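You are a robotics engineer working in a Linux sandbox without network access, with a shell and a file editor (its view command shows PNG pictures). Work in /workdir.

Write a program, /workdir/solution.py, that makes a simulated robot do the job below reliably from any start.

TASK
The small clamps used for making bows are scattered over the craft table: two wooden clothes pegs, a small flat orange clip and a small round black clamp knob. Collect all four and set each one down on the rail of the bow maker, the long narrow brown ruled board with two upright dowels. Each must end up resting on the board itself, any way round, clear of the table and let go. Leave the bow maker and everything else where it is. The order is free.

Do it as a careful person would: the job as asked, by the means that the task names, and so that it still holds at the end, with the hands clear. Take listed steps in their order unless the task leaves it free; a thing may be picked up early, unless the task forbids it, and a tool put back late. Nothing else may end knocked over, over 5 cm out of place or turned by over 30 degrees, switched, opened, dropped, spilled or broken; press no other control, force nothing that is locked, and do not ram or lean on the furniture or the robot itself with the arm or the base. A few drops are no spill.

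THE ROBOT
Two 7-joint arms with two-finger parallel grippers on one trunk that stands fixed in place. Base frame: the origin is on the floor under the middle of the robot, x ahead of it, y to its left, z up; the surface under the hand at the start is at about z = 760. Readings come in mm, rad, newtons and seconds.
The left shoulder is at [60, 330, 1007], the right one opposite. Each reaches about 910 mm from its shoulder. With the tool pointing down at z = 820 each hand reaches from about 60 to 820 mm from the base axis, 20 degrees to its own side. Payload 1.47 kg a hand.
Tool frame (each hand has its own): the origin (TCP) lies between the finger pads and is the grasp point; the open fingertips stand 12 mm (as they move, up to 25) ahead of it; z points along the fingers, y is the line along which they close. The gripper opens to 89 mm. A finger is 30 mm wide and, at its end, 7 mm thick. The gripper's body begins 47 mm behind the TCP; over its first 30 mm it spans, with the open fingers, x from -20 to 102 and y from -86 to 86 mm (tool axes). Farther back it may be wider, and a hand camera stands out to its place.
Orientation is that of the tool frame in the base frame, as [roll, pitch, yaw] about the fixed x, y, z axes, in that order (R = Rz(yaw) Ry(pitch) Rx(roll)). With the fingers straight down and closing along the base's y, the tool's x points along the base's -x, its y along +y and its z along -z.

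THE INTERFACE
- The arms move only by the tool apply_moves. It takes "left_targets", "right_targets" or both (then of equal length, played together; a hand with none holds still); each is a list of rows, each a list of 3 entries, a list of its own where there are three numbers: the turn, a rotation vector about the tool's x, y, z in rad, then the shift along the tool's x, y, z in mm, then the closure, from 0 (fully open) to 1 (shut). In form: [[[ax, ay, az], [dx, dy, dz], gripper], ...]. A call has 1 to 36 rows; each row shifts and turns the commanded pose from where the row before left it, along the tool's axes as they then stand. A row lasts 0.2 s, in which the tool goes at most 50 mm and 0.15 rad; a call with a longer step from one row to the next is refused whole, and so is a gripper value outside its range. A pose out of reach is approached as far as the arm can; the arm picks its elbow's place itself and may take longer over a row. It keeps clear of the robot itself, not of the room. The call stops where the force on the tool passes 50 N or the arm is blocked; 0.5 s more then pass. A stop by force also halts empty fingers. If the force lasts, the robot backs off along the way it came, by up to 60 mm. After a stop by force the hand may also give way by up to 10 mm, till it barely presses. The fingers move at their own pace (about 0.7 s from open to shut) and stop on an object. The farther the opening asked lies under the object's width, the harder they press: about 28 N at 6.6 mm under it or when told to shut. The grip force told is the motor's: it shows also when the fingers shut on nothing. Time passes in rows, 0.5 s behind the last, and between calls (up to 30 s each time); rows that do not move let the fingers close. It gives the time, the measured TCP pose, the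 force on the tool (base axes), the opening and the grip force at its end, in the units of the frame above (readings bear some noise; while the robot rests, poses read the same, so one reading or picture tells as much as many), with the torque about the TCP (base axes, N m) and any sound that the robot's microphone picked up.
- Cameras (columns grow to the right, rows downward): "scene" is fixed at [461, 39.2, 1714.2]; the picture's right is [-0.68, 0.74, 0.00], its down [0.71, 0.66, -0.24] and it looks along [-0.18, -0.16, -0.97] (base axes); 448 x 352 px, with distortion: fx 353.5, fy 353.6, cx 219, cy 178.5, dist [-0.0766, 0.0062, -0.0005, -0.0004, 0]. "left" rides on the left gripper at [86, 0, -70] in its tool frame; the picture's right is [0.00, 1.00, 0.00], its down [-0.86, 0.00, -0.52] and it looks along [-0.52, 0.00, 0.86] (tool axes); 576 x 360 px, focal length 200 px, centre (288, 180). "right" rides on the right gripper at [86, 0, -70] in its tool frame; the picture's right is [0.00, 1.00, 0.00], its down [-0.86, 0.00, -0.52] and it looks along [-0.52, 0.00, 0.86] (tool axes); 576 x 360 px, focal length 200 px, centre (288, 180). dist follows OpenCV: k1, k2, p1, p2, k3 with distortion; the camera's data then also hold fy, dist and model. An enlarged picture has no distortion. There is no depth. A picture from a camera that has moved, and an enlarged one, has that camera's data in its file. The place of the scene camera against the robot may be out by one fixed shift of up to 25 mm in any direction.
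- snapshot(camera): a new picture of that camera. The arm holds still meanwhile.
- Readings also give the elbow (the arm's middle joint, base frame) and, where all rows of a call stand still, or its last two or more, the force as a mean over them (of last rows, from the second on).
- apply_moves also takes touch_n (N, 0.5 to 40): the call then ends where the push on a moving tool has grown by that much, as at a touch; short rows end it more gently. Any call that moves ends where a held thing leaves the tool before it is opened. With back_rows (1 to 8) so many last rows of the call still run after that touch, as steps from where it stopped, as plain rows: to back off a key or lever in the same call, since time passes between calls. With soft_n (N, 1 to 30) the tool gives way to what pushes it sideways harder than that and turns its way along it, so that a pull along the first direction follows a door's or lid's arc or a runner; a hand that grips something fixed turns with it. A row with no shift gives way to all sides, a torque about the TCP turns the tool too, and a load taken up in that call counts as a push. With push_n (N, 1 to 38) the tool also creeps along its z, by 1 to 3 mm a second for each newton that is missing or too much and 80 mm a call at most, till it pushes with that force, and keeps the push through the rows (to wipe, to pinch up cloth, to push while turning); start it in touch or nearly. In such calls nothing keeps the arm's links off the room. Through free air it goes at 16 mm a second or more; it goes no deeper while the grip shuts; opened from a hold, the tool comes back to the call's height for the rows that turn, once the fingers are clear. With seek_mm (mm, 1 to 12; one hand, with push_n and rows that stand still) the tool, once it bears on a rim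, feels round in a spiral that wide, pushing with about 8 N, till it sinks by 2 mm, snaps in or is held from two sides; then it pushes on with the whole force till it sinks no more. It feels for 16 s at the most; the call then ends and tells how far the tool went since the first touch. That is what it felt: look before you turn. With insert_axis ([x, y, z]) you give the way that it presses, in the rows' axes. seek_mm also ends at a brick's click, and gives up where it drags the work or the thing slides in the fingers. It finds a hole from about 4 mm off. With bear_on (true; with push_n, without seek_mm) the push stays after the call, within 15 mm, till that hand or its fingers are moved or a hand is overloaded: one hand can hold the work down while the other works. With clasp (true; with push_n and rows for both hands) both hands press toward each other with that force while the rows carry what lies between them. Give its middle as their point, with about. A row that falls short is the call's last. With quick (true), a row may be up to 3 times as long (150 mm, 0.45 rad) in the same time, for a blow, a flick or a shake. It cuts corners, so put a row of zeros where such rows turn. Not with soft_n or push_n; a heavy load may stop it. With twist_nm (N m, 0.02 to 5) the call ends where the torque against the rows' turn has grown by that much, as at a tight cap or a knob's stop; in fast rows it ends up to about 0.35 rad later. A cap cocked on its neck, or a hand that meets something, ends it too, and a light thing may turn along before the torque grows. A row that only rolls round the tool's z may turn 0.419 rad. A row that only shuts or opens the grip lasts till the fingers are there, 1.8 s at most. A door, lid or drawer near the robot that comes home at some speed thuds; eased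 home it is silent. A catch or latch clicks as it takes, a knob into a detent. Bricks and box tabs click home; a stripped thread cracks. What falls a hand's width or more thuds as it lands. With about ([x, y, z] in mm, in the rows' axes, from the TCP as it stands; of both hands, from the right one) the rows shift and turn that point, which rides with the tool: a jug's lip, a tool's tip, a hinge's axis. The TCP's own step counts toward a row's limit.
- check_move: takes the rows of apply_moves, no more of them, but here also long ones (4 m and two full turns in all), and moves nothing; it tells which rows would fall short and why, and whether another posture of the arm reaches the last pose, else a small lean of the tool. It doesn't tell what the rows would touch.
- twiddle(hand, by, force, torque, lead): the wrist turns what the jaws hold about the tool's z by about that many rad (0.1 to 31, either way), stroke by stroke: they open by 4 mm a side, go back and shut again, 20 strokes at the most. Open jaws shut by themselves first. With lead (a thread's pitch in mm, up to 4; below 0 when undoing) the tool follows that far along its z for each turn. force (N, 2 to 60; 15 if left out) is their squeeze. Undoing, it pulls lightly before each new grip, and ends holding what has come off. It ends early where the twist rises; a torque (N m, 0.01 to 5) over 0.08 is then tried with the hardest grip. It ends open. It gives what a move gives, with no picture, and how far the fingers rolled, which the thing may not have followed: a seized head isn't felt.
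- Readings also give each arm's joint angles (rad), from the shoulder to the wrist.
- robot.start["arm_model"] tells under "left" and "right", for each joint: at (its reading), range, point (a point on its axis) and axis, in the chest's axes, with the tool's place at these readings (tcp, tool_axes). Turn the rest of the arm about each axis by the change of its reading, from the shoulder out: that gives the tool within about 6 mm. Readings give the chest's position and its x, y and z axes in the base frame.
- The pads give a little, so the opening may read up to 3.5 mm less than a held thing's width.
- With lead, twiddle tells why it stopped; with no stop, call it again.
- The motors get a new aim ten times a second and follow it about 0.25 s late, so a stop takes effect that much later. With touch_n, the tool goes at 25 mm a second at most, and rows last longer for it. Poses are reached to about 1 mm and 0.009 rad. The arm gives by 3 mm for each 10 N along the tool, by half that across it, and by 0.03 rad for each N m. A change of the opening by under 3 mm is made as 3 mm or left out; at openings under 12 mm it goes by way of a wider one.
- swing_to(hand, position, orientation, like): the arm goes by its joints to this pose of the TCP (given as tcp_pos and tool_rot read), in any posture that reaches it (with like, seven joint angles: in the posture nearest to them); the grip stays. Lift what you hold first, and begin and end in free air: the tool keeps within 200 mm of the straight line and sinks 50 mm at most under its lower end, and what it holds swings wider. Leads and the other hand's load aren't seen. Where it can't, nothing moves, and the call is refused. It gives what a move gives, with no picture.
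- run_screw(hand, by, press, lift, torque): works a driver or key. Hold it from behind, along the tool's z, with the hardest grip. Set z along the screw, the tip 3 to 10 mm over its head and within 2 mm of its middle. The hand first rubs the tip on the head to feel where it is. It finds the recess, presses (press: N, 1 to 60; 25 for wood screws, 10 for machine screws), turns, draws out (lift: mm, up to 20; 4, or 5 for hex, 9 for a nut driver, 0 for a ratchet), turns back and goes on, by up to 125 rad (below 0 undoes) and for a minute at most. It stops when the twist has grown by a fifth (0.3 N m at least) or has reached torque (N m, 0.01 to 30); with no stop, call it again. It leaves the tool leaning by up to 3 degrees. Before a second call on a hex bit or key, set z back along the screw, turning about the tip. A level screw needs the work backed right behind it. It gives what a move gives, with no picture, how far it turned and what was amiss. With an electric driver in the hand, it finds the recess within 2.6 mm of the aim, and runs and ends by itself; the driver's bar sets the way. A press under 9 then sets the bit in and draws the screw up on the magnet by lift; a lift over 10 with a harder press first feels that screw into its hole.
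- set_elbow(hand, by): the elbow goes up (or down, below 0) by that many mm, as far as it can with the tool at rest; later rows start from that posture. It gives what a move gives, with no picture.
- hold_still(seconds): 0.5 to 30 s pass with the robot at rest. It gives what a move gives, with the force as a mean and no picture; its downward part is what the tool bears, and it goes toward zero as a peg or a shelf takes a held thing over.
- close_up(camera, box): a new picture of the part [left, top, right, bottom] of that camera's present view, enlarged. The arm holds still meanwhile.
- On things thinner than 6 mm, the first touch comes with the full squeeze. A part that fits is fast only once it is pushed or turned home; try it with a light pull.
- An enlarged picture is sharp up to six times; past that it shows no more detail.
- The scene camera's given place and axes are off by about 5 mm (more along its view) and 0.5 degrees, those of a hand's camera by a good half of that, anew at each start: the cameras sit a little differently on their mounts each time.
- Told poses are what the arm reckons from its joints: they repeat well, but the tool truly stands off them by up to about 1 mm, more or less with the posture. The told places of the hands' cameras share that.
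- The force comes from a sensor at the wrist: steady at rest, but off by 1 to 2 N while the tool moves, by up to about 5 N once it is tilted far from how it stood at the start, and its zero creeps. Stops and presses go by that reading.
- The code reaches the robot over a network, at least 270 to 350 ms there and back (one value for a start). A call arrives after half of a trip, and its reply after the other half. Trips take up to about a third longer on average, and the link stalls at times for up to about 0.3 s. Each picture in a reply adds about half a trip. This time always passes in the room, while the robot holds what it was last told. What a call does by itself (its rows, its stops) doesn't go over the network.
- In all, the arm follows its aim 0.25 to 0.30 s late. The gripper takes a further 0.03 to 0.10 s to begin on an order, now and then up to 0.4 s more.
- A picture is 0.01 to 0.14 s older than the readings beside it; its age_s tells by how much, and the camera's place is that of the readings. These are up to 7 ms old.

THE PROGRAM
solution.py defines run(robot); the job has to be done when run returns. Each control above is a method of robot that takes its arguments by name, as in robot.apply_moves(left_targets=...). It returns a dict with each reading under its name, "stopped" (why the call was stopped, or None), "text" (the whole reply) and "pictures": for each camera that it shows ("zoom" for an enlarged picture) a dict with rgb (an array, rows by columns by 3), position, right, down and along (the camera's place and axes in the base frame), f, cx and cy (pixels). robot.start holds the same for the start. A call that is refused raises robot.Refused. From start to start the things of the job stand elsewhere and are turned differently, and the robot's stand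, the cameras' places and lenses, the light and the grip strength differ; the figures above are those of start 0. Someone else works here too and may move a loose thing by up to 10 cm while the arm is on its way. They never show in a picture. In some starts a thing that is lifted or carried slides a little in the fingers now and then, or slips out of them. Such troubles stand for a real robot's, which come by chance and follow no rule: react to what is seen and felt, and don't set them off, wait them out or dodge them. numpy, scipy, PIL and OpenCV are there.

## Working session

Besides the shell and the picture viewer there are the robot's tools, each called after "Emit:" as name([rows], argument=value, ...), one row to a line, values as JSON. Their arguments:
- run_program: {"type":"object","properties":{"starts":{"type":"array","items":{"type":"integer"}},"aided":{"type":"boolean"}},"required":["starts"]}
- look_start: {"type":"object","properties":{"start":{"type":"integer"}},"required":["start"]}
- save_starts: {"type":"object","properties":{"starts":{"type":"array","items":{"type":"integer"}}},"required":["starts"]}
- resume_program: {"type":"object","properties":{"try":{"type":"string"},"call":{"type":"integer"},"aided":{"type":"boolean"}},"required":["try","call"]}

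Start 0 reads:
clock: 0.0
left_tcp_pos: [377.0, 105.2, 1126.6]
left_tool_rot: [3.142, 0.0, 3.141]
left_wrist_force: [0.0, 0.0, 0.0]
left_ft_torque: [0.0, 0.0, 0.0]
left_finger_gap: 88.8
left_finger_force: 0.0
left_joint angles: [0.883, -0.29, -0.216, 1.873, -0.061, 1.552, -2.464]
left_elbow: [46.9, 364.0, 1301.8]
right_tcp_pos: [411.6, -211.2, 1097.1]
right_tool_rot: [3.141, 0.0, -3.141]
right_wrist_force: [0.0, 0.0, 0.0]
right_ft_torque: [0.0, 0.0, 0.0]
right_finger_gap: 88.8
right_finger_force: 0.0
right_joint angles: [1.386, -0.567, -0.77, 2.007, -0.382, 1.562, -2.438]
right_elbow: [73.0, -460.1, 1273.9]
chest position: [-0.1, 0.0, 1007.0]
chest axes: [[1.0, 0.0004, 0.0], [-0.0004, 1.0, 0.0], [0.0, 0.0, 1.0]]
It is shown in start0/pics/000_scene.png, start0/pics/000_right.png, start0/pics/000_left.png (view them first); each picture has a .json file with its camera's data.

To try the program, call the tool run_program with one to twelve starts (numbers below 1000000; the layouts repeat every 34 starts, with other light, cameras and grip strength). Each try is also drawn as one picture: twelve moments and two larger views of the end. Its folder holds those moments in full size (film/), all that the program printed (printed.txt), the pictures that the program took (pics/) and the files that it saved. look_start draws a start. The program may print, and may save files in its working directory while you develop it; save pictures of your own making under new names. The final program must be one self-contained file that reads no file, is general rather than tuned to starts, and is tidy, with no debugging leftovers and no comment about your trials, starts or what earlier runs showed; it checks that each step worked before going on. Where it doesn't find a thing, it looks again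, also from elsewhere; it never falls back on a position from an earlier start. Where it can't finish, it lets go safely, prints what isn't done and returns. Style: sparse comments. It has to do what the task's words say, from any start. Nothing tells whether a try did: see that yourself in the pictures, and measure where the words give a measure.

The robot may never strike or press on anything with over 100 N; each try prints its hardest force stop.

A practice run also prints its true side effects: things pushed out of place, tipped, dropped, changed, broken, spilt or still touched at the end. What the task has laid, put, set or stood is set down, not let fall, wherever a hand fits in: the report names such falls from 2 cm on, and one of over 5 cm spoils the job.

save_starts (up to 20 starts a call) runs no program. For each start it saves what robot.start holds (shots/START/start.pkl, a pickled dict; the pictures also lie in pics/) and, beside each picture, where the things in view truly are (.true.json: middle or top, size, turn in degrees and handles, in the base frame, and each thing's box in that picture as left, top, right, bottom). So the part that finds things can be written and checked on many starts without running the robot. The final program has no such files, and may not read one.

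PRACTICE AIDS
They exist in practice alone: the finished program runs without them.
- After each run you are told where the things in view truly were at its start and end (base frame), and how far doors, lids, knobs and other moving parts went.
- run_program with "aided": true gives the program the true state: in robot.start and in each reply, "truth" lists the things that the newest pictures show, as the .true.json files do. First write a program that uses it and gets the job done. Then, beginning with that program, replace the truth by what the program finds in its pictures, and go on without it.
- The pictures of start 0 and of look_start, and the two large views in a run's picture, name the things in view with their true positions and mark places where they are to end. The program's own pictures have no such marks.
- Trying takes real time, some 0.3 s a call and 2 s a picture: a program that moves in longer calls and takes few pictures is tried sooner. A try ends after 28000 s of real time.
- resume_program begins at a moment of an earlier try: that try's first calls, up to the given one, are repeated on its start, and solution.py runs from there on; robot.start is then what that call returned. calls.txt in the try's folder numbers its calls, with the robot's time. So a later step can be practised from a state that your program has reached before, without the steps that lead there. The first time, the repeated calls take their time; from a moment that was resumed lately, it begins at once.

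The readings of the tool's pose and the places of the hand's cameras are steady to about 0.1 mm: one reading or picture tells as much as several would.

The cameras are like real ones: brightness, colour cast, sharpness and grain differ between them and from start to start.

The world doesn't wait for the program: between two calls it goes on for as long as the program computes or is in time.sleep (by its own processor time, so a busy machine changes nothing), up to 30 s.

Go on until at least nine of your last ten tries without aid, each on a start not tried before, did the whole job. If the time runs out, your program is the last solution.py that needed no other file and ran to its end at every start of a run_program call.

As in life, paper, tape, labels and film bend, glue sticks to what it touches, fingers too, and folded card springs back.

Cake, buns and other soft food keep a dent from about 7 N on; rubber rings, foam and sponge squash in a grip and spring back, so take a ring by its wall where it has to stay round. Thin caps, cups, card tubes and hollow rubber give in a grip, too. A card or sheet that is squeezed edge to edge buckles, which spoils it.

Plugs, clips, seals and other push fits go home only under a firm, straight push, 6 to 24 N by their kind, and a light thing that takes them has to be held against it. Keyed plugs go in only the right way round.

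```bash
cd /workdir; ls -laR . | head -60; cat start0/pics/*.json; nproc; python3 -c "import cv2,numpy,scipy;print(cv2.__version__,numpy.__version__,scipy.__version__)"
```

```text
.:
total 16
drwxr-xr-x  4 agent agent 4096 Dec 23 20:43 .
drwxr-xr-x 22 root  root  4096 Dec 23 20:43 ..
drwxr-xr-x  2 agent agent 4096 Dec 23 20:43 pics
drwxr-xr-x  3 agent agent 4096 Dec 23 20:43 start0

./pics:
total 8
drwxr-xr-x 2 agent agent 4096 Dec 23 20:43 .
drwxr-xr-x 4 agent agent 4096 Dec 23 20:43 ..

./start0:
total 12
drwxr-xr-x 3 agent agent 4096 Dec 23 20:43 .
drwxr-xr-x 4 agent agent 4096 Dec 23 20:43 ..
drwxr-xr-x 2 agent agent 4096 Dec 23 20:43 pics

./start0/pics:
total 1028
drwxr-xr-x 2 agent agent   4096 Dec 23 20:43 .
drwxr-xr-x 3 agent agent   4096 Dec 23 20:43 ..
-rw-r--r-- 1 agent agent    194 Jan  1  1970 000_left.json
-rw-r--r-- 1 agent agent 379216 Jan  1  1970 000_left.png
-rw-r--r-- 1 agent agent    194 Jan  1  1970 000_right.json
-rw-r--r-- 1 agent agent 353227 Jan  1  1970 000_right.png
-rw-r--r-- 1 agent agent    273 Jan  1  1970 000_scene.json
-rw-r--r-- 1 agent agent 291268 Jan  1  1970 000_scene.png
{"position": [290.4, 105.8, 1196.7], "right": [-0.0001, 1.0, 0.0015], "down": [0.8564, -0.0007, 0.5165], "along": [0.5165, 0.0013, -0.8564], "f": 199.7, "cx": 288.0, "cy": 180.0, "age_s": 0.022}{"position": [325.1, -211.7, 1166.3], "right": [0.0009, 1.0, 0.0019], "down": [0.8561, -0.0018, 0.5166], "along": [0.5166, 0.0012, -0.8561], "f": 199.7, "cx": 288.0, "cy": 180.0, "age_s": 0.028}{"position": [461.0, 39.2, 1714.2], "right": [-0.6759, 0.737, 0.0], "down": [0.7147, 0.6555, -0.244], "along": [-0.1798, -0.1649, -0.9698], "f": 353.5, "cx": 219.0, "cy": 178.5, "fy": 353.6, "dist": [-0.0766, 0.0062, -0.0005, -0.0004, 0], "model": "radial", "age_s": 0.037}2
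4.12.0 2.3.5 1.16.1
```

View /workdir/start0/pics/000_scene.png

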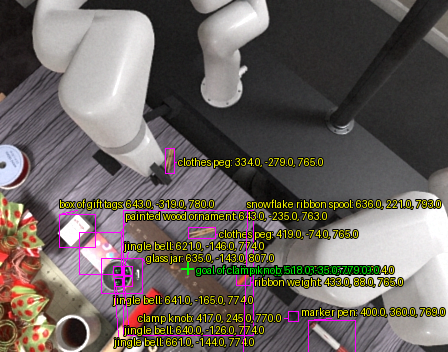

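View /workdir/start0/pics/000_right.png

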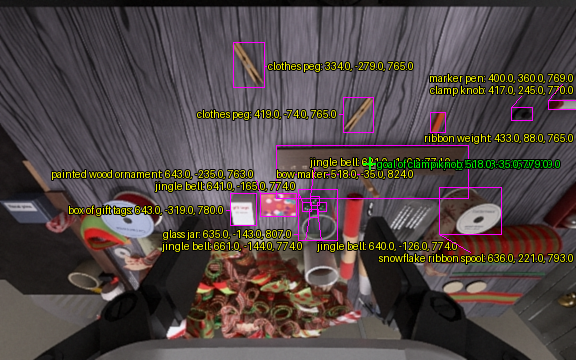

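View /workdir/start0/pics/000_left.png

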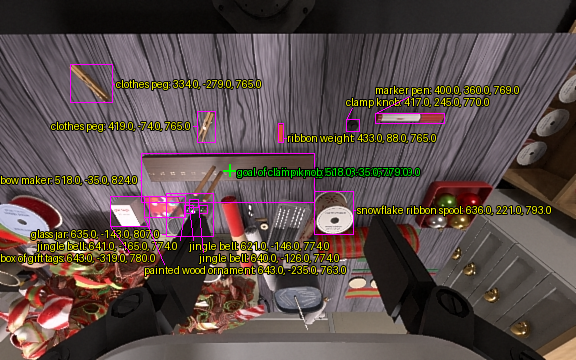

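Emit:
save_starts(starts=[0,1,2,3,4,5,6,7,8,9,10,11,12,13,14,15,16,17,18,19])

```text
shots/0: start.pkl, pics/000_scene.true.json, pics/000_right.true.json, pics/000_left.true.json
shots/1: start.pkl, pics/000_scene.true.json, pics/000_right.true.json, pics/000_left.true.json
shots/2: start.pkl, pics/000_scene.true.json, pics/000_right.true.json, pics/000_left.true.json
shots/3: start.pkl, pics/000_scene.true.json, pics/000_right.true.json, pics/000_left.true.json
shots/4: start.pkl, pics/000_scene.true.json, pics/000_right.true.json, pics/000_left.true.json
shots/5: start.pkl, pics/000_scene.true.json, pics/000_right.true.json, pics/000_left.true.json
shots/6: start.pkl, pics/000_scene.true.json, pics/000_right.true.json, pics/000_left.true.json
shots/7: start.pkl, pics/000_scene.true.json, pics/000_right.true.json, pics/000_left.true.json
shots/8: start.pkl, pics/000_scene.true.json, pics/000_right.true.json, pics/000_left.true.json
shots/9: start.pkl, pics/000_scene.true.json, pics/000_right.true.json, pics/000_left.true.json
shots/10: start.pkl, pics/000_scene.true.json, pics/000_right.true.json, pics/000_left.true.json
shots/11: start.pkl, pics/000_scene.true.json, pics/000_right.true.json, pics/000_left.true.json
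shots/12: start.pkl, pics/000_scene.true.json, pics/000_right.true.json, pics/000_left.true.json
shots/13: start.pkl, pics/000_scene.true.json, pics/000_right.true.json, pics/000_left.true.json
shots/14: start.pkl, pics/000_scene.true.json, pics/000_right.true.json, pics/000_left.true.json
shots/15: start.pkl, pics/000_scene.true.json, pics/000_right.true.json, pics/000_left.true.json
shots/16: start.pkl, pics/000_scene.true.json, pics/000_right.true.json, pics/000_left.true.json
shots/17: start.pkl, pics/000_scene.true.json, pics/000_right.true.json, pics/000_left.true.json
shots/18: start.pkl, pics/000_scene.true.json, pics/000_right.true.json, pics/000_left.true.json
shots/19: start.pkl, pics/000_scene.true.json, pics/000_right.true.json, pics/000_left.true.json
```

```bash
cd /workdir; ls -R shots/0; cat shots/0/pics/000_left.true.json; echo; python3 -c "
import pickle
d=pickle.load(open('shots/0/start.pkl','rb'))
for k,v in d.items():
    if k=='pictures':
        for c,p in v.items(): print(c,{a:(b if a!='rgb' else b.shape) for a,b in p.items()})
    else: print(k,repr(v))
"
```

```text
shots/0:
pics
start.pkl

shots/0/pics:
000_left.json
000_left.png
000_left.true.json
000_right.json
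000_right.png
000_right.true.json
000_scene.json
000_scene.png
000_scene.true.json
{"time_s": 0.0, "things": [{"name": "clothes peg", "centre": [334.0, -279.0, 765.0], "size": [72.0, 12.0, 10.0], "yaw": -149.0, "tilt": 0, "foot_top_z": [760.0, 770.0], "box": [70, 64, 112, 102]}, {"name": "bow maker", "centre": [518.0, -35.0, 824.0], "size": [400.0, 66.0, 128.0], "yaw": -89.0, "tilt": 0, "foot_top_z": [760.0, 888.0], "box": [141, 153, 314, 202]}, {"name": "clothes peg", "centre": [419.0, -74.0, 765.0], "size": [72.0, 12.0, 10.0], "yaw": 148.0, "tilt": 0, "foot_top_z": [760.0, 770.0], "box": [197, 111, 215, 142]}, {"name": "ribbon weight", "centre": [433.0, 88.0, 765.0], "size": [12.0, 40.0, 10.0], "yaw": 88.0, "tilt": 0, "foot_top_z": [760.0, 770.0], "box": [278, 123, 283, 142]}, {"name": "clamp knob", "centre": [417.0, 245.0, 770.0], "size": [24.0, 24.0, 20.0], "yaw": 124.0, "tilt": 0, "foot_top_z": [760.0, 780.0], "box": [346, 119, 359, 131]}, {"name": "glass jar", "centre": [635.0, -143.0, 807.0], "size": [82.0, 82.0, 95.0], "yaw": 90.0, "tilt": 0, "foot_top_z": [760.0, 855.0], "box": [166, 193, 213, 236]}, {"name": "jingle bell", "centre": [621.0, -146.0, 774.0], "size": [22.0, 22.0, 22.0], "yaw": 128.0, "tilt": 23, "foot_top_z": [758.0, 790.0], "box": [189, 199, 198, 207]}, {"name": "jingle bell", "centre": [641.0, -165.0, 774.0], "size": [22.0, 22.0, 22.0], "yaw": 170.0, "tilt": 23, "foot_top_z": [759.0, 789.0], "box": [184, 205, 193, 213]}, {"name": "jingle bell", "centre": [640.0, -126.0, 774.0], "size": [22.0, 22.0, 22.0], "yaw": 88.0, "tilt": 23, "foot_top_z": [758.0, 790.0], "box": [199, 205, 207, 213]}, {"name": "painted wood ornament", "centre": [643.0, -235.0, 763.0], "size": [90.0, 70.0, 6.0], "yaw": 90.0, "tilt": 0, "foot_top_z": [760.0, 766.0], "box": [144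, 196, 185, 217]}, {"name": "box of gift tags", "centre": [643.0, -319.0, 780.0], "size": [50.0, 70.0, 40.0], "yaw": 90.0, "tilt": 0, "foot_top_z": [760.0, 800.0], "box": [110, 196, 149, 226]}, {"name": "jingle bell", "centre": [661.0, -144.0, 774.0], "size": [22.0, 22.0, 22.0], "yaw": -150.0, "tilt": 23, "foot_top_z": [758.0, 790.0]}, {"name": "snowflake ribbon spool", "centre": [636.0, 221.0, 793.0], "size": [90.0, 90.0, 66.0], "yaw": 90.0, "tilt": 0, "foot_top_z": [760.0, 826.0], "box": [314, 191, 353, 234]}, {"name": "marker pen", "centre": [400.0, 360.0, 769.0], "size": [135.0, 20.0, 18.0], "yaw": 90.0, "tilt": 0, "foot_top_z": [760.0, 778.0], "box": [375, 113, 444, 123]}]}
stopped None
text 'clock: 0.0\nleft_tcp_pos: [377.0, 105.2, 1126.6]\nleft_tool_rot: [3.142, 0.0, 3.141]\nleft_wrist_force: [0.0, 0.0, 0.0]\nleft_ft_torque: [0.0, 0.0, 0.0]\nleft_finger_gap: 88.8\nleft_finger_force: 0.0\nleft_joint angles: [0.883, -0.29, -0.216, 1.873, -0.061, 1.552, -2.464]\nleft_elbow: [46.9, 364.0, 1301.8]\nright_tcp_pos: [411.6, -211.2, 1097.1]\nright_tool_rot: [3.141, 0.0, -3.141]\nright_wrist_force: [0.0, 0.0, 0.0]\nright_ft_torque: [0.0, 0.0, 0.0]\nright_finger_gap: 88.8\nright_finger_force: 0.0\nright_joint angles: [1.386, -0.567, -0.77, 2.007, -0.382, 1.562, -2.438]\nright_elbow: [73.0, -460.1, 1273.9]\nchest position: [-0.1, 0.0, 1007.0]\nchest axes: [[1.0, 0.0004, 0.0], [-0.0004, 1.0, 0.0], [0.0, 0.0, 1.0]]'
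clock 0.0
left_tcp_pos [377.0, 105.2, 1126.6]
left_tool_rot [3.142, 0.0, 3.141]
left_wrist_force [0.0, 0.0, 0.0]
left_ft_torque [0.0, 0.0, 0.0]
left_finger_gap 88.8
left_finger_force 0.0
left_joint angles [0.883, -0.29, -0.216, 1.873, -0.061, 1.552, -2.464]
left_elbow [46.9, 364.0, 1301.8]
right_tcp_pos [411.6, -211.2, 1097.1]
right_tool_rot [3.141, 0.0, -3.141]
right_wrist_force [0.0, 0.0, 0.0]
right_ft_torque [0.0, 0.0, 0.0]
right_finger_gap 88.8
right_finger_force 0.0
right_joint angles [1.386, -0.567, -0.77, 2.007, -0.382, 1.562, -2.438]
right_elbow [73.0, -460.1, 1273.9]
chest position [-0.1, 0.0, 1007.0]
chest axes [[1.0, 0.0004, 0.0], [-0.0004, 1.0, 0.0], [0.0, 0.0, 1.0]]
scene {'position': array([ 461. ,   39.2, 1714.2]), 'right': array([-0.6759,  0.737 ,  0.    ]), 'down': array([ 0.7147,  0.6555, -0.244 ]), 'along': array([-0.1798, -0.1649, -0.9698]), 'f': 353.5, 'cx': 219.0, 'cy': 178.5, 'fy': 353.6, 'dist': array([-0.0766,  0.0062, -0.0005, -0.0004,  0.    ]), 'model': 'radial', 'age_s': 0.037, 'rgb': (352, 448, 3)}
right {'position': array([ 325.1, -211.7, 1166.3]), 'right': array([9.0e-04, 1.0e+00, 1.9e-03]), 'down': array([ 0.8561, -0.0018,  0.5166]), 'along': array([ 0.5166,  0.0012, -0.8561]), 'f': 199.7, 'cx': 288.0, 'cy': 180.0, 'age_s': 0.028, 'rgb': (360, 576, 3)}
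left {'position': array([ 290.4,  105.8, 1196.7]), 'right': array([-1.0e-04,  1.0e+00,  1.5e-03]), 'down': array([ 8.564e-01, -7.000e-04,  5.165e-01]), 'along': array([ 0.5165,  0.0013, -0.8564]), 'f': 199.7, 'cx': 288.0, 'cy': 180.0, 'age_s': 0.022, 'rgb': (360, 576, 3)}
arm_model {'left': {'at': [0.88279, -0.29025, -0.21607, 1.87291, -0.06178, 1.55247, -2.46493], 'range': [[-3.05433, 3.05433], [-2.02458, 2.05949], [-3.05433, 3.05433], [-0.05236, 3.15905], [-3.05433, 3.05433], [-1.65806, 3.10669], [-3.05433, 3.05433]], 'point': [[60.0, 330.0, 0.0], [60.0, 330.0, 0.0], [6.8, 394.8, 280.8], [46.7, 364.0, 295.4], [317.7, 152.3, 366.5], [317.7, 152.3, 366.5], [377.0, 104.8, 269.5]], 'axis': [[0.0, 0.0, -1.0], [0.7725, 0.635, 0.0], [0.1817, -0.221, -0.9582], [0.6241, 0.7789, -0.0613], [-0.7795, 0.6261, 0.0182], [0.6262, 0.7797, 0.0004], [-0.0003, -0.0002, 1.0]], 'slides': [False, False, False, False, False, False, False], 'tcp': [377.1, 104.8, 119.7], 'tool_axes': [[-1.0, 0.0, -0.0003], [0.0, 1.0, 0.0002], [0.0003, 0.0002, -1.0]]}, 'right': {'at': [1.38492, -0.56636, -0.77004, 2.00661, -0.38275, 1.56277, -2.43875], 'range': [[-3.05433, 3.05433], [-2.02458, 2.05949], [-3.05433, 3.05433], [-0.05236, 3.15905], [-3.05433, 3.05433], [-1.65806, 3.10669], [-3.05433, 3.05433]], 'point': [[60.0, -330.0, 0.0], [60.0, -330.0, 0.0], [30.9, -484.5, 247.2], [72.7, -460.0, 267.5], [353.3, -260.6, 337.0], [353.3, -260.6, 337.0], [411.4, -211.5, 240.1]], 'axis': [[0.0, 0.0, 1.0], [-0.9828, 0.1848, 0.0], [-0.0992, -0.5274, 0.8438], [-0.597, 0.71, 0.3736], [0.7636, 0.6457, -0.007], [-0.6457, 0.7636, 0.0001], [0.0007, 0.0007, -1.0]], 'slides': [False, False, False, False, False, False, False], 'tcp': [411.5, -211.4, 90.3], 'tool_axes': [[-1.0, 0.0009, -0.0007], [0.0009, 1.0, 0.0007], [0.0007, 0.0007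, -1.0]]}}
```

Emit:
save_starts(starts=[20,21,22,23,24,25,26,27,28,29,30,31,32,33])

```text
shots/20: start.pkl, pics/000_scene.true.json, pics/000_right.true.json, pics/000_left.true.json
shots/21: start.pkl, pics/000_scene.true.json, pics/000_right.true.json, pics/000_left.true.json
shots/22: start.pkl, pics/000_scene.true.json, pics/000_right.true.json, pics/000_left.true.json
shots/23: start.pkl, pics/000_scene.true.json, pics/000_right.true.json, pics/000_left.true.json
shots/24: start.pkl, pics/000_scene.true.json, pics/000_right.true.json, pics/000_left.true.json
shots/25: start.pkl, pics/000_scene.true.json, pics/000_right.true.json, pics/000_left.true.json
shots/26: start.pkl, pics/000_scene.true.json, pics/000_right.true.json, pics/000_left.true.json
shots/27: start.pkl, pics/000_scene.true.json, pics/000_right.true.json, pics/000_left.true.json
shots/28: start.pkl, pics/000_scene.true.json, pics/000_right.true.json, pics/000_left.true.json
shots/29: start.pkl, pics/000_scene.true.json, pics/000_right.true.json, pics/000_left.true.json
shots/30: start.pkl, pics/000_scene.true.json, pics/000_right.true.json, pics/000_left.true.json
shots/31: start.pkl, pics/000_scene.true.json, pics/000_right.true.json, pics/000_left.true.json
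shots/32: start.pkl, pics/000_scene.true.json, pics/000_right.true.json, pics/000_left.true.json
shots/33: start.pkl, pics/000_scene.true.json, pics/000_right.true.json, pics/000_left.true.json
```

```bash
cd /workdir; mkdir -p dev; cat > dev/common.py <<'E'
import pickle, json, numpy as np, cv2
def load(s):
    d=pickle.load(open(f'/workdir/shots/{s}/start.pkl','rb'))
    th={}
    for c in ('left','right','scene'):
        for t in json.load(open(f'/workdir/shots/{s}/pics/000_{c}.true.json'))['things']:
            th[(t['name'],tuple(t['centre']))]=t
    return d,list(th.values())
E
python3 - <<'E'
import sys; sys.path.insert(0,'dev')
from common import *
names=set()
for s in range(34):
    d,th=load(s)
    print(s,'L',d['left_tcp_pos'],'R',d['right_tcp_pos'],'cam',d['pictures']['scene']['position'], d['chest position'])
    for t in sorted(th,key=lambda t:t['name']):
        names.add(t['name'])
        if t['name'] in('clothes peg','bow maker','ribbon weight','clamp knob','marker pen') or t['centre'][0]<560:
            print('    ',t['name'],t['centre'],t['size'],t['yaw'],t['tilt'],t['foot_top_z'])
print(names)
E
```

```text
0 L [377.0, 105.2, 1126.6] R [411.6, -211.2, 1097.1] cam [ 461.    39.2 1714.2] [-0.1, 0.0, 1007.0]
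     bow maker [518.0, -35.0, 824.0] [400.0, 66.0, 128.0] -89.0 0 [760.0, 888.0]
     clamp knob [417.0, 245.0, 770.0] [24.0, 24.0, 20.0] 124.0 0 [760.0, 780.0]
     clothes peg [334.0, -279.0, 765.0] [72.0, 12.0, 10.0] -149.0 0 [760.0, 770.0]
     clothes peg [419.0, -74.0, 765.0] [72.0, 12.0, 10.0] 148.0 0 [760.0, 770.0]
     marker pen [400.0, 360.0, 769.0] [135.0, 20.0, 18.0] 90.0 0 [760.0, 778.0]
     ribbon weight [433.0, 88.0, 765.0] [12.0, 40.0, 10.0] 88.0 0 [760.0, 770.0]
1 L [374.5, 115.6, 1066.6] R [398.1, -235.7, 1043.2] cam [ 205.5  -53.9 1767.5] [-0.1, 0.1, 1007.0]
     bow maker [482.0, -182.0, 824.0] [400.0, 66.0, 128.0] 88.0 0 [760.0, 888.0]
     clamp knob [280.0, 197.0, 770.0] [24.0, 24.0, 20.0] 136.0 0 [760.0, 780.0]
     clothes peg [276.0, -225.0, 765.0] [72.0, 12.0, 10.0] 48.0 0 [760.0, 770.0]
     clothes peg [329.0, 130.0, 765.0] [72.0, 12.0, 10.0] -75.0 0 [760.0, 770.0]
     marker pen [400.0, 310.0, 769.0] [135.0, 20.0, 18.0] 90.0 0 [760.0, 778.0]
     ribbon weight [324.0, 27.0, 765.0] [12.0, 40.0, 10.0] 104.0 0 [760.0, 770.0]
2 L [367.4, 135.8, 1107.7] R [359.3, -155.9, 1123.0] cam [ 572.1  -26.2 1746. ] [-0.1, -0.0, 1006.9]
     bow maker [456.0, -43.0, 824.0] [400.0, 66.0, 128.0] 100.0 0 [760.0, 888.0]
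     clamp knob [417.0, 232.0, 770.0] [24.0, 24.0, 20.0] -161.0 0 [760.0, 780.0]
     clothes peg [465.0, -354.0, 765.0] [72.0, 12.0, 10.0] -169.0 0 [760.0, 770.0]
     clothes peg [346.0, 212.0, 765.0] [72.0, 12.0, 10.0] -170.0 0 [760.0, 770.0]
     marker pen [350.0, 310.0, 769.0] [135.0, 20.0, 18.0] 90.0 0 [760.0, 778.0]
     ribbon weight [306.0, -59.0, 765.0] [12.0, 40.0, 10.0] -167.0 0 [760.0, 770.0]
3 L [347.8, 180.1, 1111.7] R [430.3, -170.3, 1052.5] cam [  14.8  161.6 1698.4] [-0.0, -0.2, 1006.9]
     bow maker [450.0, 50.0, 824.0] [400.0, 66.0, 128.0] 90.0 0 [760.0, 888.0]
     clamp knob [335.0, 210.0, 770.0] [24.0, 24.0, 20.0] 25.0 0 [760.0, 780.0]
     clothes peg [345.0, -324.0, 765.0] [72.0, 12.0, 10.0] -125.0 0 [760.0, 770.0]
     clothes peg [255.0, 182.0, 765.0] [72.0, 12.0, 10.0] 28.0 0 [760.0, 770.0]
     ribbon weight [238.0, -116.0, 765.0] [12.0, 40.0, 10.0] 41.0 0 [760.0, 770.0]
4 L [407.2, 220.4, 1087.7] R [379.1, -99.5, 1076.8] cam [ -21.3    8.8 1725. ] [-0.1, 0.1, 1007.0]
     bow maker [450.0, -50.0, 824.0] [400.0, 66.0, 128.0] 90.0 0 [760.0, 888.0]
     clamp knob [279.0, 362.0, 770.0] [24.0, 24.0, 20.0] -47.0 0 [760.0, 780.0]
     clothes peg [328.0, -185.0, 765.0] [72.0, 12.0, 10.0] 56.0 0 [760.0, 770.0]
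     clothes peg [269.0, 40.0, 765.0] [72.0, 12.0, 10.0] 74.0 0 [760.0, 770.0]
     green bauble [559.0, 459.0, 790.0] [50.0, 50.0, 55.0] 90.0 20 [754.0, 826.0]
     marker pen [350.0, 310.0, 769.0] [135.0, 20.0, 18.0] 90.0 0 [760.0, 778.0]
     ribbon weight [387.0, 120.0, 765.0] [12.0, 40.0, 10.0] 29.0 0 [760.0, 770.0]
5 L [375.5, 111.3, 1114.6] R [340.9, -192.3, 1134.1] cam [ 108.8  -91.5 1693.2] [0.0, -0.1, 1007.0]
     bow maker [383.0, 53.0, 824.0] [400.0, 66.0, 128.0] 85.0 0 [760.0, 888.0]
     clamp knob [258.0, 22.0, 770.0] [24.0, 24.0, 20.0] 64.0 0 [760.0, 780.0]
     clothes peg [257.0, -235.0, 765.0] [72.0, 12.0, 10.0] 144.0 0 [760.0, 770.0]
     clothes peg [249.0, 209.0, 765.0] [72.0, 12.0, 10.0] -163.0 0 [760.0, 770.0]
     marker pen [350.0, 360.0, 769.0] [135.0, 20.0, 18.0] 90.0 0 [760.0, 778.0]
     ribbon weight [316.0, -192.0, 765.0] [12.0, 40.0, 10.0] 1.0 0 [760.0, 770.0]
6 L [407.1, 218.8, 1096.1] R [364.4, -143.4, 1132.0] cam [ 334.5 -125.6 1843.3] [-0.0, -0.1, 1007.2]
     bow maker [500.0, 50.0, 824.0] [400.0, 66.0, 128.0] 90.0 0 [760.0, 888.0]
     clamp knob [278.0, 416.0, 770.0] [24.0, 24.0, 20.0] 71.0 0 [760.0, 780.0]
     clothes peg [487.0, -321.0, 765.0] [72.0, 12.0, 10.0] -73.0 0 [760.0, 770.0]
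     clothes peg [327.0, 59.0, 765.0] [72.0, 12.0, 10.0] 170.0 0 [760.0, 770.0]
     marker pen [400.0, 410.0, 769.0] [135.0, 20.0, 18.0] 90.0 0 [760.0, 778.0]
     ribbon weight [402.0, -1.0, 765.0] [12.0, 40.0, 10.0] -139.0 0 [760.0, 770.0]
7 L [387.0, 60.4, 1091.1] R [385.4, -256.1, 1109.5] cam [ -14.5  -85.6 1670.6] [0.0, 0.0, 1006.9]
     bow maker [470.0, -103.0, 824.0] [400.0, 66.0, 128.0] 88.0 0 [760.0, 888.0]
     clamp knob [258.0, 165.0, 770.0] [24.0, 24.0, 20.0] -22.0 0 [760.0, 780.0]
     clothes peg [361.0, -247.0, 765.0] [72.0, 12.0, 10.0] 36.0 0 [760.0, 770.0]
     clothes peg [394.0, 32.0, 765.0] [72.0, 12.0, 10.0] -93.0 0 [760.0, 770.0]
     marker pen [350.0, 310.0, 769.0] [135.0, 20.0, 18.0] 90.0 0 [760.0, 778.0]
     ribbon weight [277.0, -206.0, 765.0] [12.0, 40.0, 10.0] 71.0 0 [760.0, 770.0]
8 L [378.0, 102.6, 1120.3] R [344.2, -187.5, 1133.5] cam [ 118.9  -74.7 2125.2] [-0.2, -0.0, 1007.1]
     bow maker [443.0, -139.0, 824.0] [400.0, 66.0, 128.0] 94.0 0 [760.0, 888.0]
     clamp knob [219.0, 262.0, 770.0] [24.0, 24.0, 20.0] 58.0 0 [760.0, 780.0]
     clothes peg [243.0, -30.0, 765.0] [72.0, 12.0, 10.0] -19.0 0 [760.0, 770.0]
     clothes peg [338.0, -168.0, 765.0] [72.0, 12.0, 10.0] -120.0 0 [760.0, 770.0]
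     marker pen [350.0, 310.0, 769.0] [135.0, 20.0, 18.0] 90.0 0 [760.0, 778.0]
     ribbon weight [239.0, 42.0, 765.0] [12.0, 40.0, 10.0] 31.0 0 [760.0, 770.0]
9 L [503.3, 400.7, 1062.7] R [387.2, -59.0, 1061.0] cam [ 264.1  197.  1762.8] [0.1, -0.1, 1006.9]
     bow maker [441.0, 20.0, 824.0] [400.0, 66.0, 128.0] 91.0 0 [760.0, 888.0]
     clamp knob [277.0, 108.0, 770.0] [24.0, 24.0, 20.0] 113.0 0 [760.0, 780.0]
     clothes peg [272.0, -91.0, 765.0] [72.0, 12.0, 10.0] -38.0 0 [760.0, 770.0]
     clothes peg [351.0, 133.0, 765.0] [72.0, 12.0, 10.0] 165.0 0 [760.0, 770.0]
     green bauble [559.0, 559.0, 790.0] [50.0, 50.0, 55.0] 90.0 20 [754.0, 826.0]
     marker pen [350.0, 410.0, 769.0] [135.0, 20.0, 18.0] 90.0 0 [760.0, 778.0]
     red bauble [559.0, 619.0, 790.0] [50.0, 50.0, 55.0] 90.0 20 [754.0, 826.0]
     ribbon weight [288.0, 174.0, 765.0] [12.0, 40.0, 10.0] -69.0 0 [760.0, 770.0]
10 L [395.2, 241.0, 1059.6] R [372.3, -123.2, 1092.3] cam [ 132.1  113.8 1729.9] [0.2, -0.1, 1007.1]
     bow maker [498.0, 37.0, 824.0] [400.0, 66.0, 128.0] -89.0 0 [760.0, 888.0]
     clamp knob [375.0, 408.0, 770.0] [24.0, 24.0, 20.0] -20.0 0 [760.0, 780.0]
     clothes peg [355.0, -163.0, 765.0] [72.0, 12.0, 10.0] -35.0 0 [760.0, 770.0]
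     clothes peg [336.0, 86.0, 765.0] [72.0, 12.0, 10.0] 47.0 0 [760.0, 770.0]
     marker pen [400.0, 310.0, 769.0] [135.0, 20.0, 18.0] 90.0 0 [760.0, 778.0]
     ribbon weight [312.0, -108.0, 765.0] [12.0, 40.0, 10.0] 129.0 0 [760.0, 770.0]
11 L [423.9, 185.8, 1059.0] R [344.4, -185.2, 1129.4] cam [ 169.1  357.9 1706.7] [-0.0, -0.0, 1006.9]
     bow maker [500.0, -50.0, 824.0] [400.0, 66.0, 128.0] 90.0 0 [760.0, 888.0]
     clamp knob [451.0, 333.0, 770.0] [24.0, 24.0, 20.0] -84.0 0 [760.0, 780.0]
     clothes peg [400.0, -166.0, 765.0] [72.0, 12.0, 10.0] 112.0 0 [760.0, 770.0]
     clothes peg [303.0, -173.0, 765.0] [72.0, 12.0, 10.0] -103.0 0 [760.0, 770.0]
     marker pen [400.0, 310.0, 769.0] [135.0, 20.0, 18.0] 90.0 0 [760.0, 778.0]
     ribbon weight [276.0, -53.0, 765.0] [12.0, 40.0, 10.0] 89.0 0 [760.0, 770.0]
12 L [372.7, 121.4, 1073.3] R [421.7, -190.2, 1082.4] cam [  86.5   57.1 1722.4] [0.1, 0.0, 1007.1]
     bow maker [459.0, -61.0, 824.0] [400.0, 66.0, 128.0] -92.0 0 [760.0, 888.0]
     clamp knob [443.0, 262.0, 770.0] [24.0, 24.0, 20.0] 7.0 0 [760.0, 780.0]
     clothes peg [344.0, -261.0, 765.0] [72.0, 12.0, 10.0] -11.0 0 [760.0, 770.0]
     clothes peg [355.0, 117.0, 765.0] [72.0, 12.0, 10.0] 173.0 0 [760.0, 770.0]
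     marker pen [400.0, 360.0, 769.0] [135.0, 20.0, 18.0] 90.0 0 [760.0, 778.0]
     ribbon weight [278.0, -43.0, 765.0] [12.0, 40.0, 10.0] -56.0 0 [760.0, 770.0]
13 L [383.6, 258.8, 1081.2] R [384.1, -75.7, 1134.5] cam [ 116.3  163.4 1799.5] [-0.2, -0.1, 1007.0]
     bow maker [504.0, 119.0, 824.0] [400.0, 66.0, 128.0] -68.0 0 [760.0, 888.0]
     clamp knob [383.0, 393.0, 770.0] [24.0, 24.0, 20.0] 112.0 0 [760.0, 780.0]
     clothes peg [344.0, -316.0, 765.0] [72.0, 12.0, 10.0] 117.0 0 [760.0, 770.0]
     clothes peg [358.0, 163.0, 765.0] [72.0, 12.0, 10.0] 53.0 0 [760.0, 770.0]
     marker pen [450.0, 410.0, 769.0] [135.0, 20.0, 18.0] 90.0 0 [760.0, 778.0]
     ribbon weight [341.0, -35.0, 765.0] [12.0, 40.0, 10.0] -82.0 0 [760.0, 770.0]
14 L [348.4, 178.9, 1116.8] R [441.7, -137.8, 1038.9] cam [ 644.1   57.1 1706.7] [-0.0, 0.1, 1007.1]
     bow maker [555.0, 43.0, 824.0] [400.0, 66.0, 128.0] -96.0 0 [760.0, 888.0]
     clamp knob [373.0, 226.0, 770.0] [24.0, 24.0, 20.0] 141.0 0 [760.0, 780.0]
     clothes peg [531.0, -251.0, 765.0] [72.0, 12.0, 10.0] -135.0 0 [760.0, 770.0]
     clothes peg [332.0, -75.0, 765.0] [72.0, 12.0, 10.0] 140.0 0 [760.0, 770.0]
     marker pen [450.0, 310.0, 769.0] [135.0, 20.0, 18.0] 90.0 0 [760.0, 778.0]
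     ribbon weight [323.0, 94.0, 765.0] [12.0, 40.0, 10.0] 72.0 0 [760.0, 770.0]
15 L [396.7, 238.2, 1106.8] R [372.4, -122.3, 1071.9] cam [ 467.2  245.1 1765.3] [0.1, 0.1, 1007.0]
     bow maker [500.0, 0.0, 824.0] [400.0, 66.0, 128.0] 90.0 0 [760.0, 888.0]
     clamp knob [503.0, 421.0, 770.0] [24.0, 24.0, 20.0] -154.0 0 [760.0, 780.0]
     clothes peg [378.0, -127.0, 765.0] [72.0, 12.0, 10.0] 25.0 0 [760.0, 770.0]
     clothes peg [387.0, 71.0, 765.0] [72.0, 12.0, 10.0] -61.0 0 [760.0, 770.0]
     marker pen [400.0, 360.0, 769.0] [135.0, 20.0, 18.0] 90.0 0 [760.0, 778.0]
     ribbon weight [287.0, -78.0, 765.0] [12.0, 40.0, 10.0] -178.0 0 [760.0, 770.0]
16 L [366.8, 137.6, 1084.6] R [417.7, -199.3, 1069.4] cam [ 655.9 -115.3 1751.2] [0.0, -0.0, 1007.0]
     bow maker [500.0, 50.0, 824.0] [400.0, 66.0, 128.0] 90.0 0 [760.0, 888.0]
     clamp knob [461.0, 409.0, 770.0] [24.0, 24.0, 20.0] -132.0 0 [760.0, 780.0]
     clothes peg [417.0, -332.0, 765.0] [72.0, 12.0, 10.0] 28.0 0 [760.0, 770.0]
     clothes peg [388.0, 63.0, 765.0] [72.0, 12.0, 10.0] 52.0 0 [760.0, 770.0]
     marker pen [400.0, 410.0, 769.0] [135.0, 20.0, 18.0] 90.0 0 [760.0, 778.0]
     ribbon weight [474.0, -187.0, 765.0] [12.0, 40.0, 10.0] -68.0 0 [760.0, 770.0]
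17 L [395.0, 240.6, 1079.9] R [446.8, -122.0, 1043.6] cam [ 289.6  135.1 1751.5] [-0.0, 0.0, 1006.9]
     bow maker [517.0, -84.0, 824.0] [400.0, 66.0, 128.0] 84.0 0 [760.0, 888.0]
     clamp knob [297.0, 201.0, 770.0] [24.0, 24.0, 20.0] 115.0 0 [760.0, 780.0]
     clothes peg [402.0, -113.0, 765.0] [72.0, 12.0, 10.0] 126.0 0 [760.0, 770.0]
     clothes peg [345.0, 269.0, 765.0] [72.0, 12.0, 10.0] -78.0 0 [760.0, 770.0]
     marker pen [400.0, 410.0, 769.0] [135.0, 20.0, 18.0] 90.0 0 [760.0, 778.0]
     ribbon weight [461.0, 156.0, 765.0] [12.0, 40.0, 10.0] -125.0 0 [760.0, 770.0]
18 L [352.1, 171.6, 1121.2] R [356.2, -162.9, 1101.3] cam [ 578.1  -36.  1735.8] [-0.1, 0.0, 1006.9]
     bow maker [550.0, 0.0, 824.0] [400.0, 66.0, 128.0] 90.0 0 [760.0, 888.0]
     clamp knob [517.0, 372.0, 770.0] [24.0, 24.0, 20.0] -128.0 0 [760.0, 780.0]
     clothes peg [327.0, -182.0, 765.0] [72.0, 12.0, 10.0] -50.0 0 [760.0, 770.0]
     clothes peg [379.0, 144.0, 765.0] [72.0, 12.0, 10.0] -167.0 0 [760.0, 770.0]
     marker pen [450.0, 360.0, 769.0] [135.0, 20.0, 18.0] 90.0 0 [760.0, 778.0]
     ribbon weight [415.0, -229.0, 765.0] [12.0, 40.0, 10.0] -170.0 0 [760.0, 770.0]
19 L [378.2, 101.2, 1133.0] R [416.9, -201.3, 1069.8] cam [ 399.4  165.3 1799.3] [0.0, 0.0, 1007.0]
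     bow maker [556.0, -120.0, 824.0] [400.0, 66.0, 128.0] -84.0 0 [760.0, 888.0]
     clamp knob [389.0, 366.0, 770.0] [24.0, 24.0, 20.0] 110.0 0 [760.0, 780.0]
     clothes peg [346.0, -392.0, 765.0] [72.0, 12.0, 10.0] 147.0 0 [760.0, 770.0]
     clothes peg [439.0, 196.0, 765.0] [72.0, 12.0, 10.0] 89.0 0 [760.0, 770.0]
     ribbon weight [324.0, -188.0, 765.0] [12.0, 40.0, 10.0] 18.0 0 [760.0, 770.0]
20 L [400.6, 231.8, 1032.1] R [374.5, -114.5, 1106.2] cam [ 161.3 -227.4 1830.4] [0.1, -0.1, 1007.0]
     bow maker [490.0, 103.0, 824.0] [400.0, 66.0, 128.0] 98.0 0 [760.0, 888.0]
     clamp knob [310.0, 398.0, 770.0] [24.0, 24.0, 20.0] 101.0 0 [760.0, 780.0]
     clothes peg [320.0, -424.0, 765.0] [72.0, 12.0, 10.0] -135.0 0 [760.0, 770.0]
     clothes peg [357.0, 139.0, 765.0] [72.0, 12.0, 10.0] -156.0 0 [760.0, 770.0]
     marker pen [400.0, 360.0, 769.0] [135.0, 20.0, 18.0] 90.0 0 [760.0, 778.0]
     ribbon weight [306.0, -142.0, 765.0] [12.0, 40.0, 10.0] 3.0 0 [760.0, 770.0]
21 L [355.8, 163.8, 1114.5] R [422.0, -190.8, 1053.4] cam [   3.9   57.  1705.1] [-0.0, 0.1, 1007.0]
     bow maker [482.0, 54.0, 824.0] [400.0, 66.0, 128.0] 99.0 0 [760.0, 888.0]
     clamp knob [336.0, 282.0, 770.0] [24.0, 24.0, 20.0] 100.0 0 [760.0, 780.0]
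     clothes peg [501.0, -221.0, 765.0] [72.0, 12.0, 10.0] 50.0 0 [760.0, 770.0]
     clothes peg [350.0, 57.0, 765.0] [72.0, 12.0, 10.0] -147.0 0 [760.0, 770.0]
     marker pen [400.0, 360.0, 769.0] [135.0, 20.0, 18.0] 90.0 0 [760.0, 778.0]
     ribbon weight [311.0, -279.0, 765.0] [12.0, 40.0, 10.0] -47.0 0 [760.0, 770.0]
22 L [377.2, 104.3, 1101.7] R [364.5, -144.6, 1110.4] cam [  86.9   71.  1752.6] [-0.0, -0.2, 1007.1]
     bow maker [420.0, -54.0, 824.0] [400.0, 66.0, 128.0] -95.0 0 [760.0, 888.0]
     clamp knob [255.0, 339.0, 770.0] [24.0, 24.0, 20.0] 124.0 0 [760.0, 780.0]
     clothes peg [320.0, -172.0, 765.0] [72.0, 12.0, 10.0] -94.0 0 [760.0, 770.0]
     clothes peg [269.0, -154.0, 765.0] [72.0, 12.0, 10.0] -137.0 0 [760.0, 770.0]
     marker pen [350.0, 360.0, 769.0] [135.0, 20.0, 18.0] 90.0 0 [760.0, 778.0]
     ribbon weight [260.0, 24.0, 765.0] [12.0, 40.0, 10.0] -76.0 0 [760.0, 770.0]
23 L [442.1, 136.8, 1064.6] R [424.6, -185.1, 1072.8] cam [ 164.   -14.4 1885.9] [-0.1, 0.1, 1006.9]
     bow maker [490.0, -70.0, 824.0] [400.0, 66.0, 128.0] -79.0 0 [760.0, 888.0]
     clamp knob [510.0, 412.0, 770.0] [24.0, 24.0, 20.0] 97.0 0 [760.0, 780.0]
     clothes peg [335.0, -435.0, 765.0] [72.0, 12.0, 10.0] -132.0 0 [760.0, 770.0]
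     clothes peg [290.0, 49.0, 765.0] [72.0, 12.0, 10.0] -62.0 0 [760.0, 770.0]
     marker pen [400.0, 360.0, 769.0] [135.0, 20.0, 18.0] 90.0 0 [760.0, 778.0]
     ribbon weight [345.0, -105.0, 765.0] [12.0, 40.0, 10.0] 132.0 0 [760.0, 770.0]
24 L [408.2, 218.2, 1072.7] R [388.7, -45.4, 1088.5] cam [ 150.3  246.7 1697.5] [-0.1, -0.1, 1007.0]
     bow maker [550.0, 50.0, 824.0] [400.0, 66.0, 128.0] 90.0 0 [760.0, 888.0]
     clamp knob [506.0, 317.0, 770.0] [24.0, 24.0, 20.0] 91.0 0 [760.0, 780.0]
     clothes peg [318.0, -45.0, 765.0] [72.0, 12.0, 10.0] -70.0 0 [760.0, 770.0]
     clothes peg [381.0, 132.0, 765.0] [72.0, 12.0, 10.0] -32.0 0 [760.0, 770.0]
     marker pen [450.0, 410.0, 769.0] [135.0, 20.0, 18.0] 90.0 0 [760.0, 778.0]
     ribbon weight [428.0, 24.0, 765.0] [12.0, 40.0, 10.0] 116.0 0 [760.0, 770.0]
25 L [416.7, 201.7, 1092.8] R [364.7, -143.5, 1106.0] cam [ 523.5 -361.5 2007.5] [-0.0, -0.0, 1007.1]
     bow maker [550.0, 0.0, 824.0] [400.0, 66.0, 128.0] 90.0 0 [760.0, 888.0]
     clamp knob [483.0, 126.0, 770.0] [24.0, 24.0, 20.0] -76.0 0 [760.0, 780.0]
     clothes peg [348.0, -298.0, 765.0] [72.0, 12.0, 10.0] 23.0 0 [760.0, 770.0]
     clothes peg [426.0, 165.0, 765.0] [72.0, 12.0, 10.0] 1.0 0 [760.0, 770.0]
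     marker pen [450.0, 360.0, 769.0] [135.0, 20.0, 18.0] 90.0 0 [760.0, 778.0]
     ribbon weight [358.0, -86.0, 765.0] [12.0, 40.0, 10.0] -136.0 0 [760.0, 770.0]
26 L [408.7, 310.5, 1033.5] R [386.8, -62.0, 1074.9] cam [ 288.   187.1 1729.6] [-0.0, -0.1, 1007.1]
     bow maker [466.0, 42.0, 824.0] [400.0, 66.0, 128.0] 95.0 0 [760.0, 888.0]
     clamp knob [331.0, 294.0, 770.0] [24.0, 24.0, 20.0] -69.0 0 [760.0, 780.0]
     clothes peg [240.0, -130.0, 765.0] [72.0, 12.0, 10.0] -66.0 0 [760.0, 770.0]
     clothes peg [262.0, 65.0, 765.0] [72.0, 12.0, 10.0] 24.0 0 [760.0, 770.0]
     green bauble [559.0, 559.0, 790.0] [50.0, 50.0, 55.0] 90.0 20 [754.0, 826.0]
     marker pen [350.0, 410.0, 769.0] [135.0, 20.0, 18.0] 90.0 0 [760.0, 778.0]
     ribbon weight [357.0, 53.0, 765.0] [12.0, 40.0, 10.0] 100.0 0 [760.0, 770.0]
27 L [379.3, 98.8, 1110.5] R [354.7, -166.7, 1123.7] cam [ 461.8  -92.8 2185.7] [0.1, -0.1, 1007.0]
     bow maker [519.0, -174.0, 824.0] [400.0, 66.0, 128.0] 84.0 0 [760.0, 888.0]
     clamp knob [498.0, 306.0, 770.0] [24.0, 24.0, 20.0] 147.0 0 [760.0, 780.0]
     clothes peg [335.0, -460.0, 765.0] [72.0, 12.0, 10.0] -26.0 0 [760.0, 770.0]
     clothes peg [419.0, 104.0, 765.0] [72.0, 12.0, 10.0] -163.0 0 [760.0, 770.0]
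     marker pen [450.0, 310.0, 769.0] [135.0, 20.0, 18.0] 90.0 0 [760.0, 778.0]
     ribbon weight [452.0, 61.0, 765.0] [12.0, 40.0, 10.0] 112.0 0 [760.0, 770.0]
28 L [390.1, 32.6, 1098.3] R [431.3, -418.3, 1030.1] cam [ 252.2 -144.2 1708.6] [0.1, 0.1, 1007.0]
     bow maker [479.0, -208.0, 824.0] [400.0, 66.0, 128.0] -93.0 0 [760.0, 888.0]
     clamp knob [287.0, 32.0, 770.0] [24.0, 24.0, 20.0] 170.0 0 [760.0, 780.0]
     clothes peg [350.0, -150.0, 765.0] [72.0, 12.0, 10.0] -96.0 0 [760.0, 770.0]
     clothes peg [337.0, -58.0, 765.0] [72.0, 12.0, 10.0] -28.0 0 [760.0, 770.0]
     ribbon weight [287.0, -136.0, 765.0] [12.0, 40.0, 10.0] -157.0 0 [760.0, 770.0]
29 L [387.2, 254.0, 1122.6] R [521.4, -76.1, 1125.6] cam [ -53.5  119.1 1771.7] [-0.1, 0.1, 1007.2]
     bow maker [454.0, -107.0, 824.0] [400.0, 66.0, 128.0] -89.0 0 [760.0, 888.0]
     clamp knob [267.0, 477.0, 770.0] [24.0, 24.0, 20.0] 156.0 0 [760.0, 780.0]
     clothes peg [278.0, -141.0, 765.0] [72.0, 12.0, 10.0] -114.0 0 [760.0, 770.0]
     clothes peg [481.0, 212.0, 765.0] [72.0, 12.0, 10.0] 154.0 0 [760.0, 770.0]
     marker pen [400.0, 410.0, 769.0] [135.0, 20.0, 18.0] 90.0 0 [760.0, 778.0]
     ribbon weight [313.0, 131.0, 765.0] [12.0, 40.0, 10.0] 38.0 0 [760.0, 770.0]
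30 L [364.4, 144.6, 1078.8] R [371.6, -122.6, 1119.9] cam [ 495.1  189.  1744.9] [-0.0, -0.1, 1006.9]
     bow maker [550.0, 0.0, 824.0] [400.0, 66.0, 128.0] 90.0 0 [760.0, 888.0]
     clamp knob [564.0, 323.0, 770.0] [24.0, 24.0, 20.0] 115.0 0 [760.0, 780.0]
     clothes peg [435.0, -235.0, 765.0] [72.0, 12.0, 10.0] -126.0 0 [760.0, 770.0]
     clothes peg [422.0, 47.0, 765.0] [72.0, 12.0, 10.0] 14.0 0 [760.0, 770.0]
     marker pen [450.0, 360.0, 769.0] [135.0, 20.0, 18.0] 90.0 0 [760.0, 778.0]
     ribbon weight [429.0, -155.0, 765.0] [12.0, 40.0, 10.0] -144.0 0 [760.0, 770.0]
31 L [374.9, 110.3, 1119.2] R [435.1, -158.0, 1066.6] cam [ 542.9   35.3 1720.5] [-0.0, 0.0, 1007.0]
     bow maker [550.0, 0.0, 824.0] [400.0, 66.0, 128.0] 90.0 0 [760.0, 888.0]
     clamp knob [377.0, 285.0, 770.0] [24.0, 24.0, 20.0] 153.0 0 [760.0, 780.0]
     clothes peg [467.0, -222.0, 765.0] [72.0, 12.0, 10.0] 38.0 0 [760.0, 770.0]
     clothes peg [467.0, -100.0, 765.0] [72.0, 12.0, 10.0] -45.0 0 [760.0, 770.0]
     marker pen [450.0, 360.0, 769.0] [135.0, 20.0, 18.0] 90.0 0 [760.0, 778.0]
     ribbon weight [350.0, -80.0, 765.0] [12.0, 40.0, 10.0] -83.0 0 [760.0, 770.0]
32 L [373.3, 118.8, 1077.3] R [427.8, -178.9, 1049.5] cam [  11.   -41.8 1707.7] [-0.1, 0.1, 1007.0]
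     bow maker [500.0, 50.0, 824.0] [400.0, 66.0, 128.0] 90.0 0 [760.0, 888.0]
     clamp knob [396.0, 129.0, 770.0] [24.0, 24.0, 20.0] -121.0 0 [760.0, 780.0]
     clothes peg [355.0, -350.0, 765.0] [72.0, 12.0, 10.0] 99.0 0 [760.0, 770.0]
     clothes peg [288.0, 128.0, 765.0] [72.0, 12.0, 10.0] -106.0 0 [760.0, 770.0]
     ribbon weight [354.0, -44.0, 765.0] [12.0, 40.0, 10.0] -73.0 0 [760.0, 770.0]
33 L [370.1, 128.3, 1095.3] R [428.0, -176.7, 1036.8] cam [  46.4  -54.6 1713.8] [-0.0, 0.1, 1006.9]
     bow maker [490.0, 33.0, 824.0] [400.0, 66.0, 128.0] 81.0 0 [760.0, 888.0]
     clamp knob [280.0, 262.0, 770.0] [24.0, 24.0, 20.0] 44.0 0 [760.0, 780.0]
     clothes peg [393.0, -243.0, 765.0] [72.0, 12.0, 10.0] 135.0 0 [760.0, 770.0]
     clothes peg [320.0, 142.0, 765.0] [72.0, 12.0, 10.0] -117.0 0 [760.0, 770.0]
     marker pen [400.0, 360.0, 769.0] [135.0, 20.0, 18.0] 90.0 0 [760.0, 778.0]
     ribbon weight [464.0, -274.0, 765.0] [12.0, 40.0, 10.0] 62.0 0 [760.0, 770.0]
{'third back dotted ribbon tail', 'clothes peg', 'silver light bulb', 'grey bauble', 'red mesh roll', 'wired end of the snowflake spool', 'tool case lid', 'box of gift tags', 'jute ruffle', 'bow maker', 'painted wood ornament', 'clear tool case', 'fourth back dotted ribbon tail', 'embossing stylus', 'clamp knob', 'rope offcut', 'second back dotted ribbon tail', 'marker pen', 'red bauble', 'ribbon weight', 'star wood slice', 'first back candy striped ribbon tail', 'mesh curl', 'snowflake ribbon spool', 'glass jar', 'green bauble', 'jingle bell', 'second back candy striped ribbon tail'}
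```

```bash
cd /workdir; python3 - <<'E'
import sys; sys.path.insert(0,'dev')
from common import *
for k in range(0,34,6):
    ims=[]
    for s in range(k,k+6):
        d,th=load(s%34)
        p=d['pictures']
        row=np.hstack([p['right']['rgb'],p['left']['rgb'],cv2.copyMakeBorder(p['scene']['rgb'],0,360-p['scene']['rgb'].shape[0],0,0,0)])
        row=row.copy(); cv2.putText(row,str(s),(5,20),0,0.7,(255,255,0),2)
        ims.append(row)
    w=max(i.shape[1] for i in ims)
    ims=[cv2.copyMakeBorder(i,0,0,0,w-i.shape[1],0) for i in ims]
    cv2.imwrite(f'dev/m{k}a.png',np.vstack(ims[:3])[:,:,::-1])
    cv2.imwrite(f'dev/m{k}b.png',np.vstack(ims[3:])[:,:,::-1])
E
```

```text
(no output)
```

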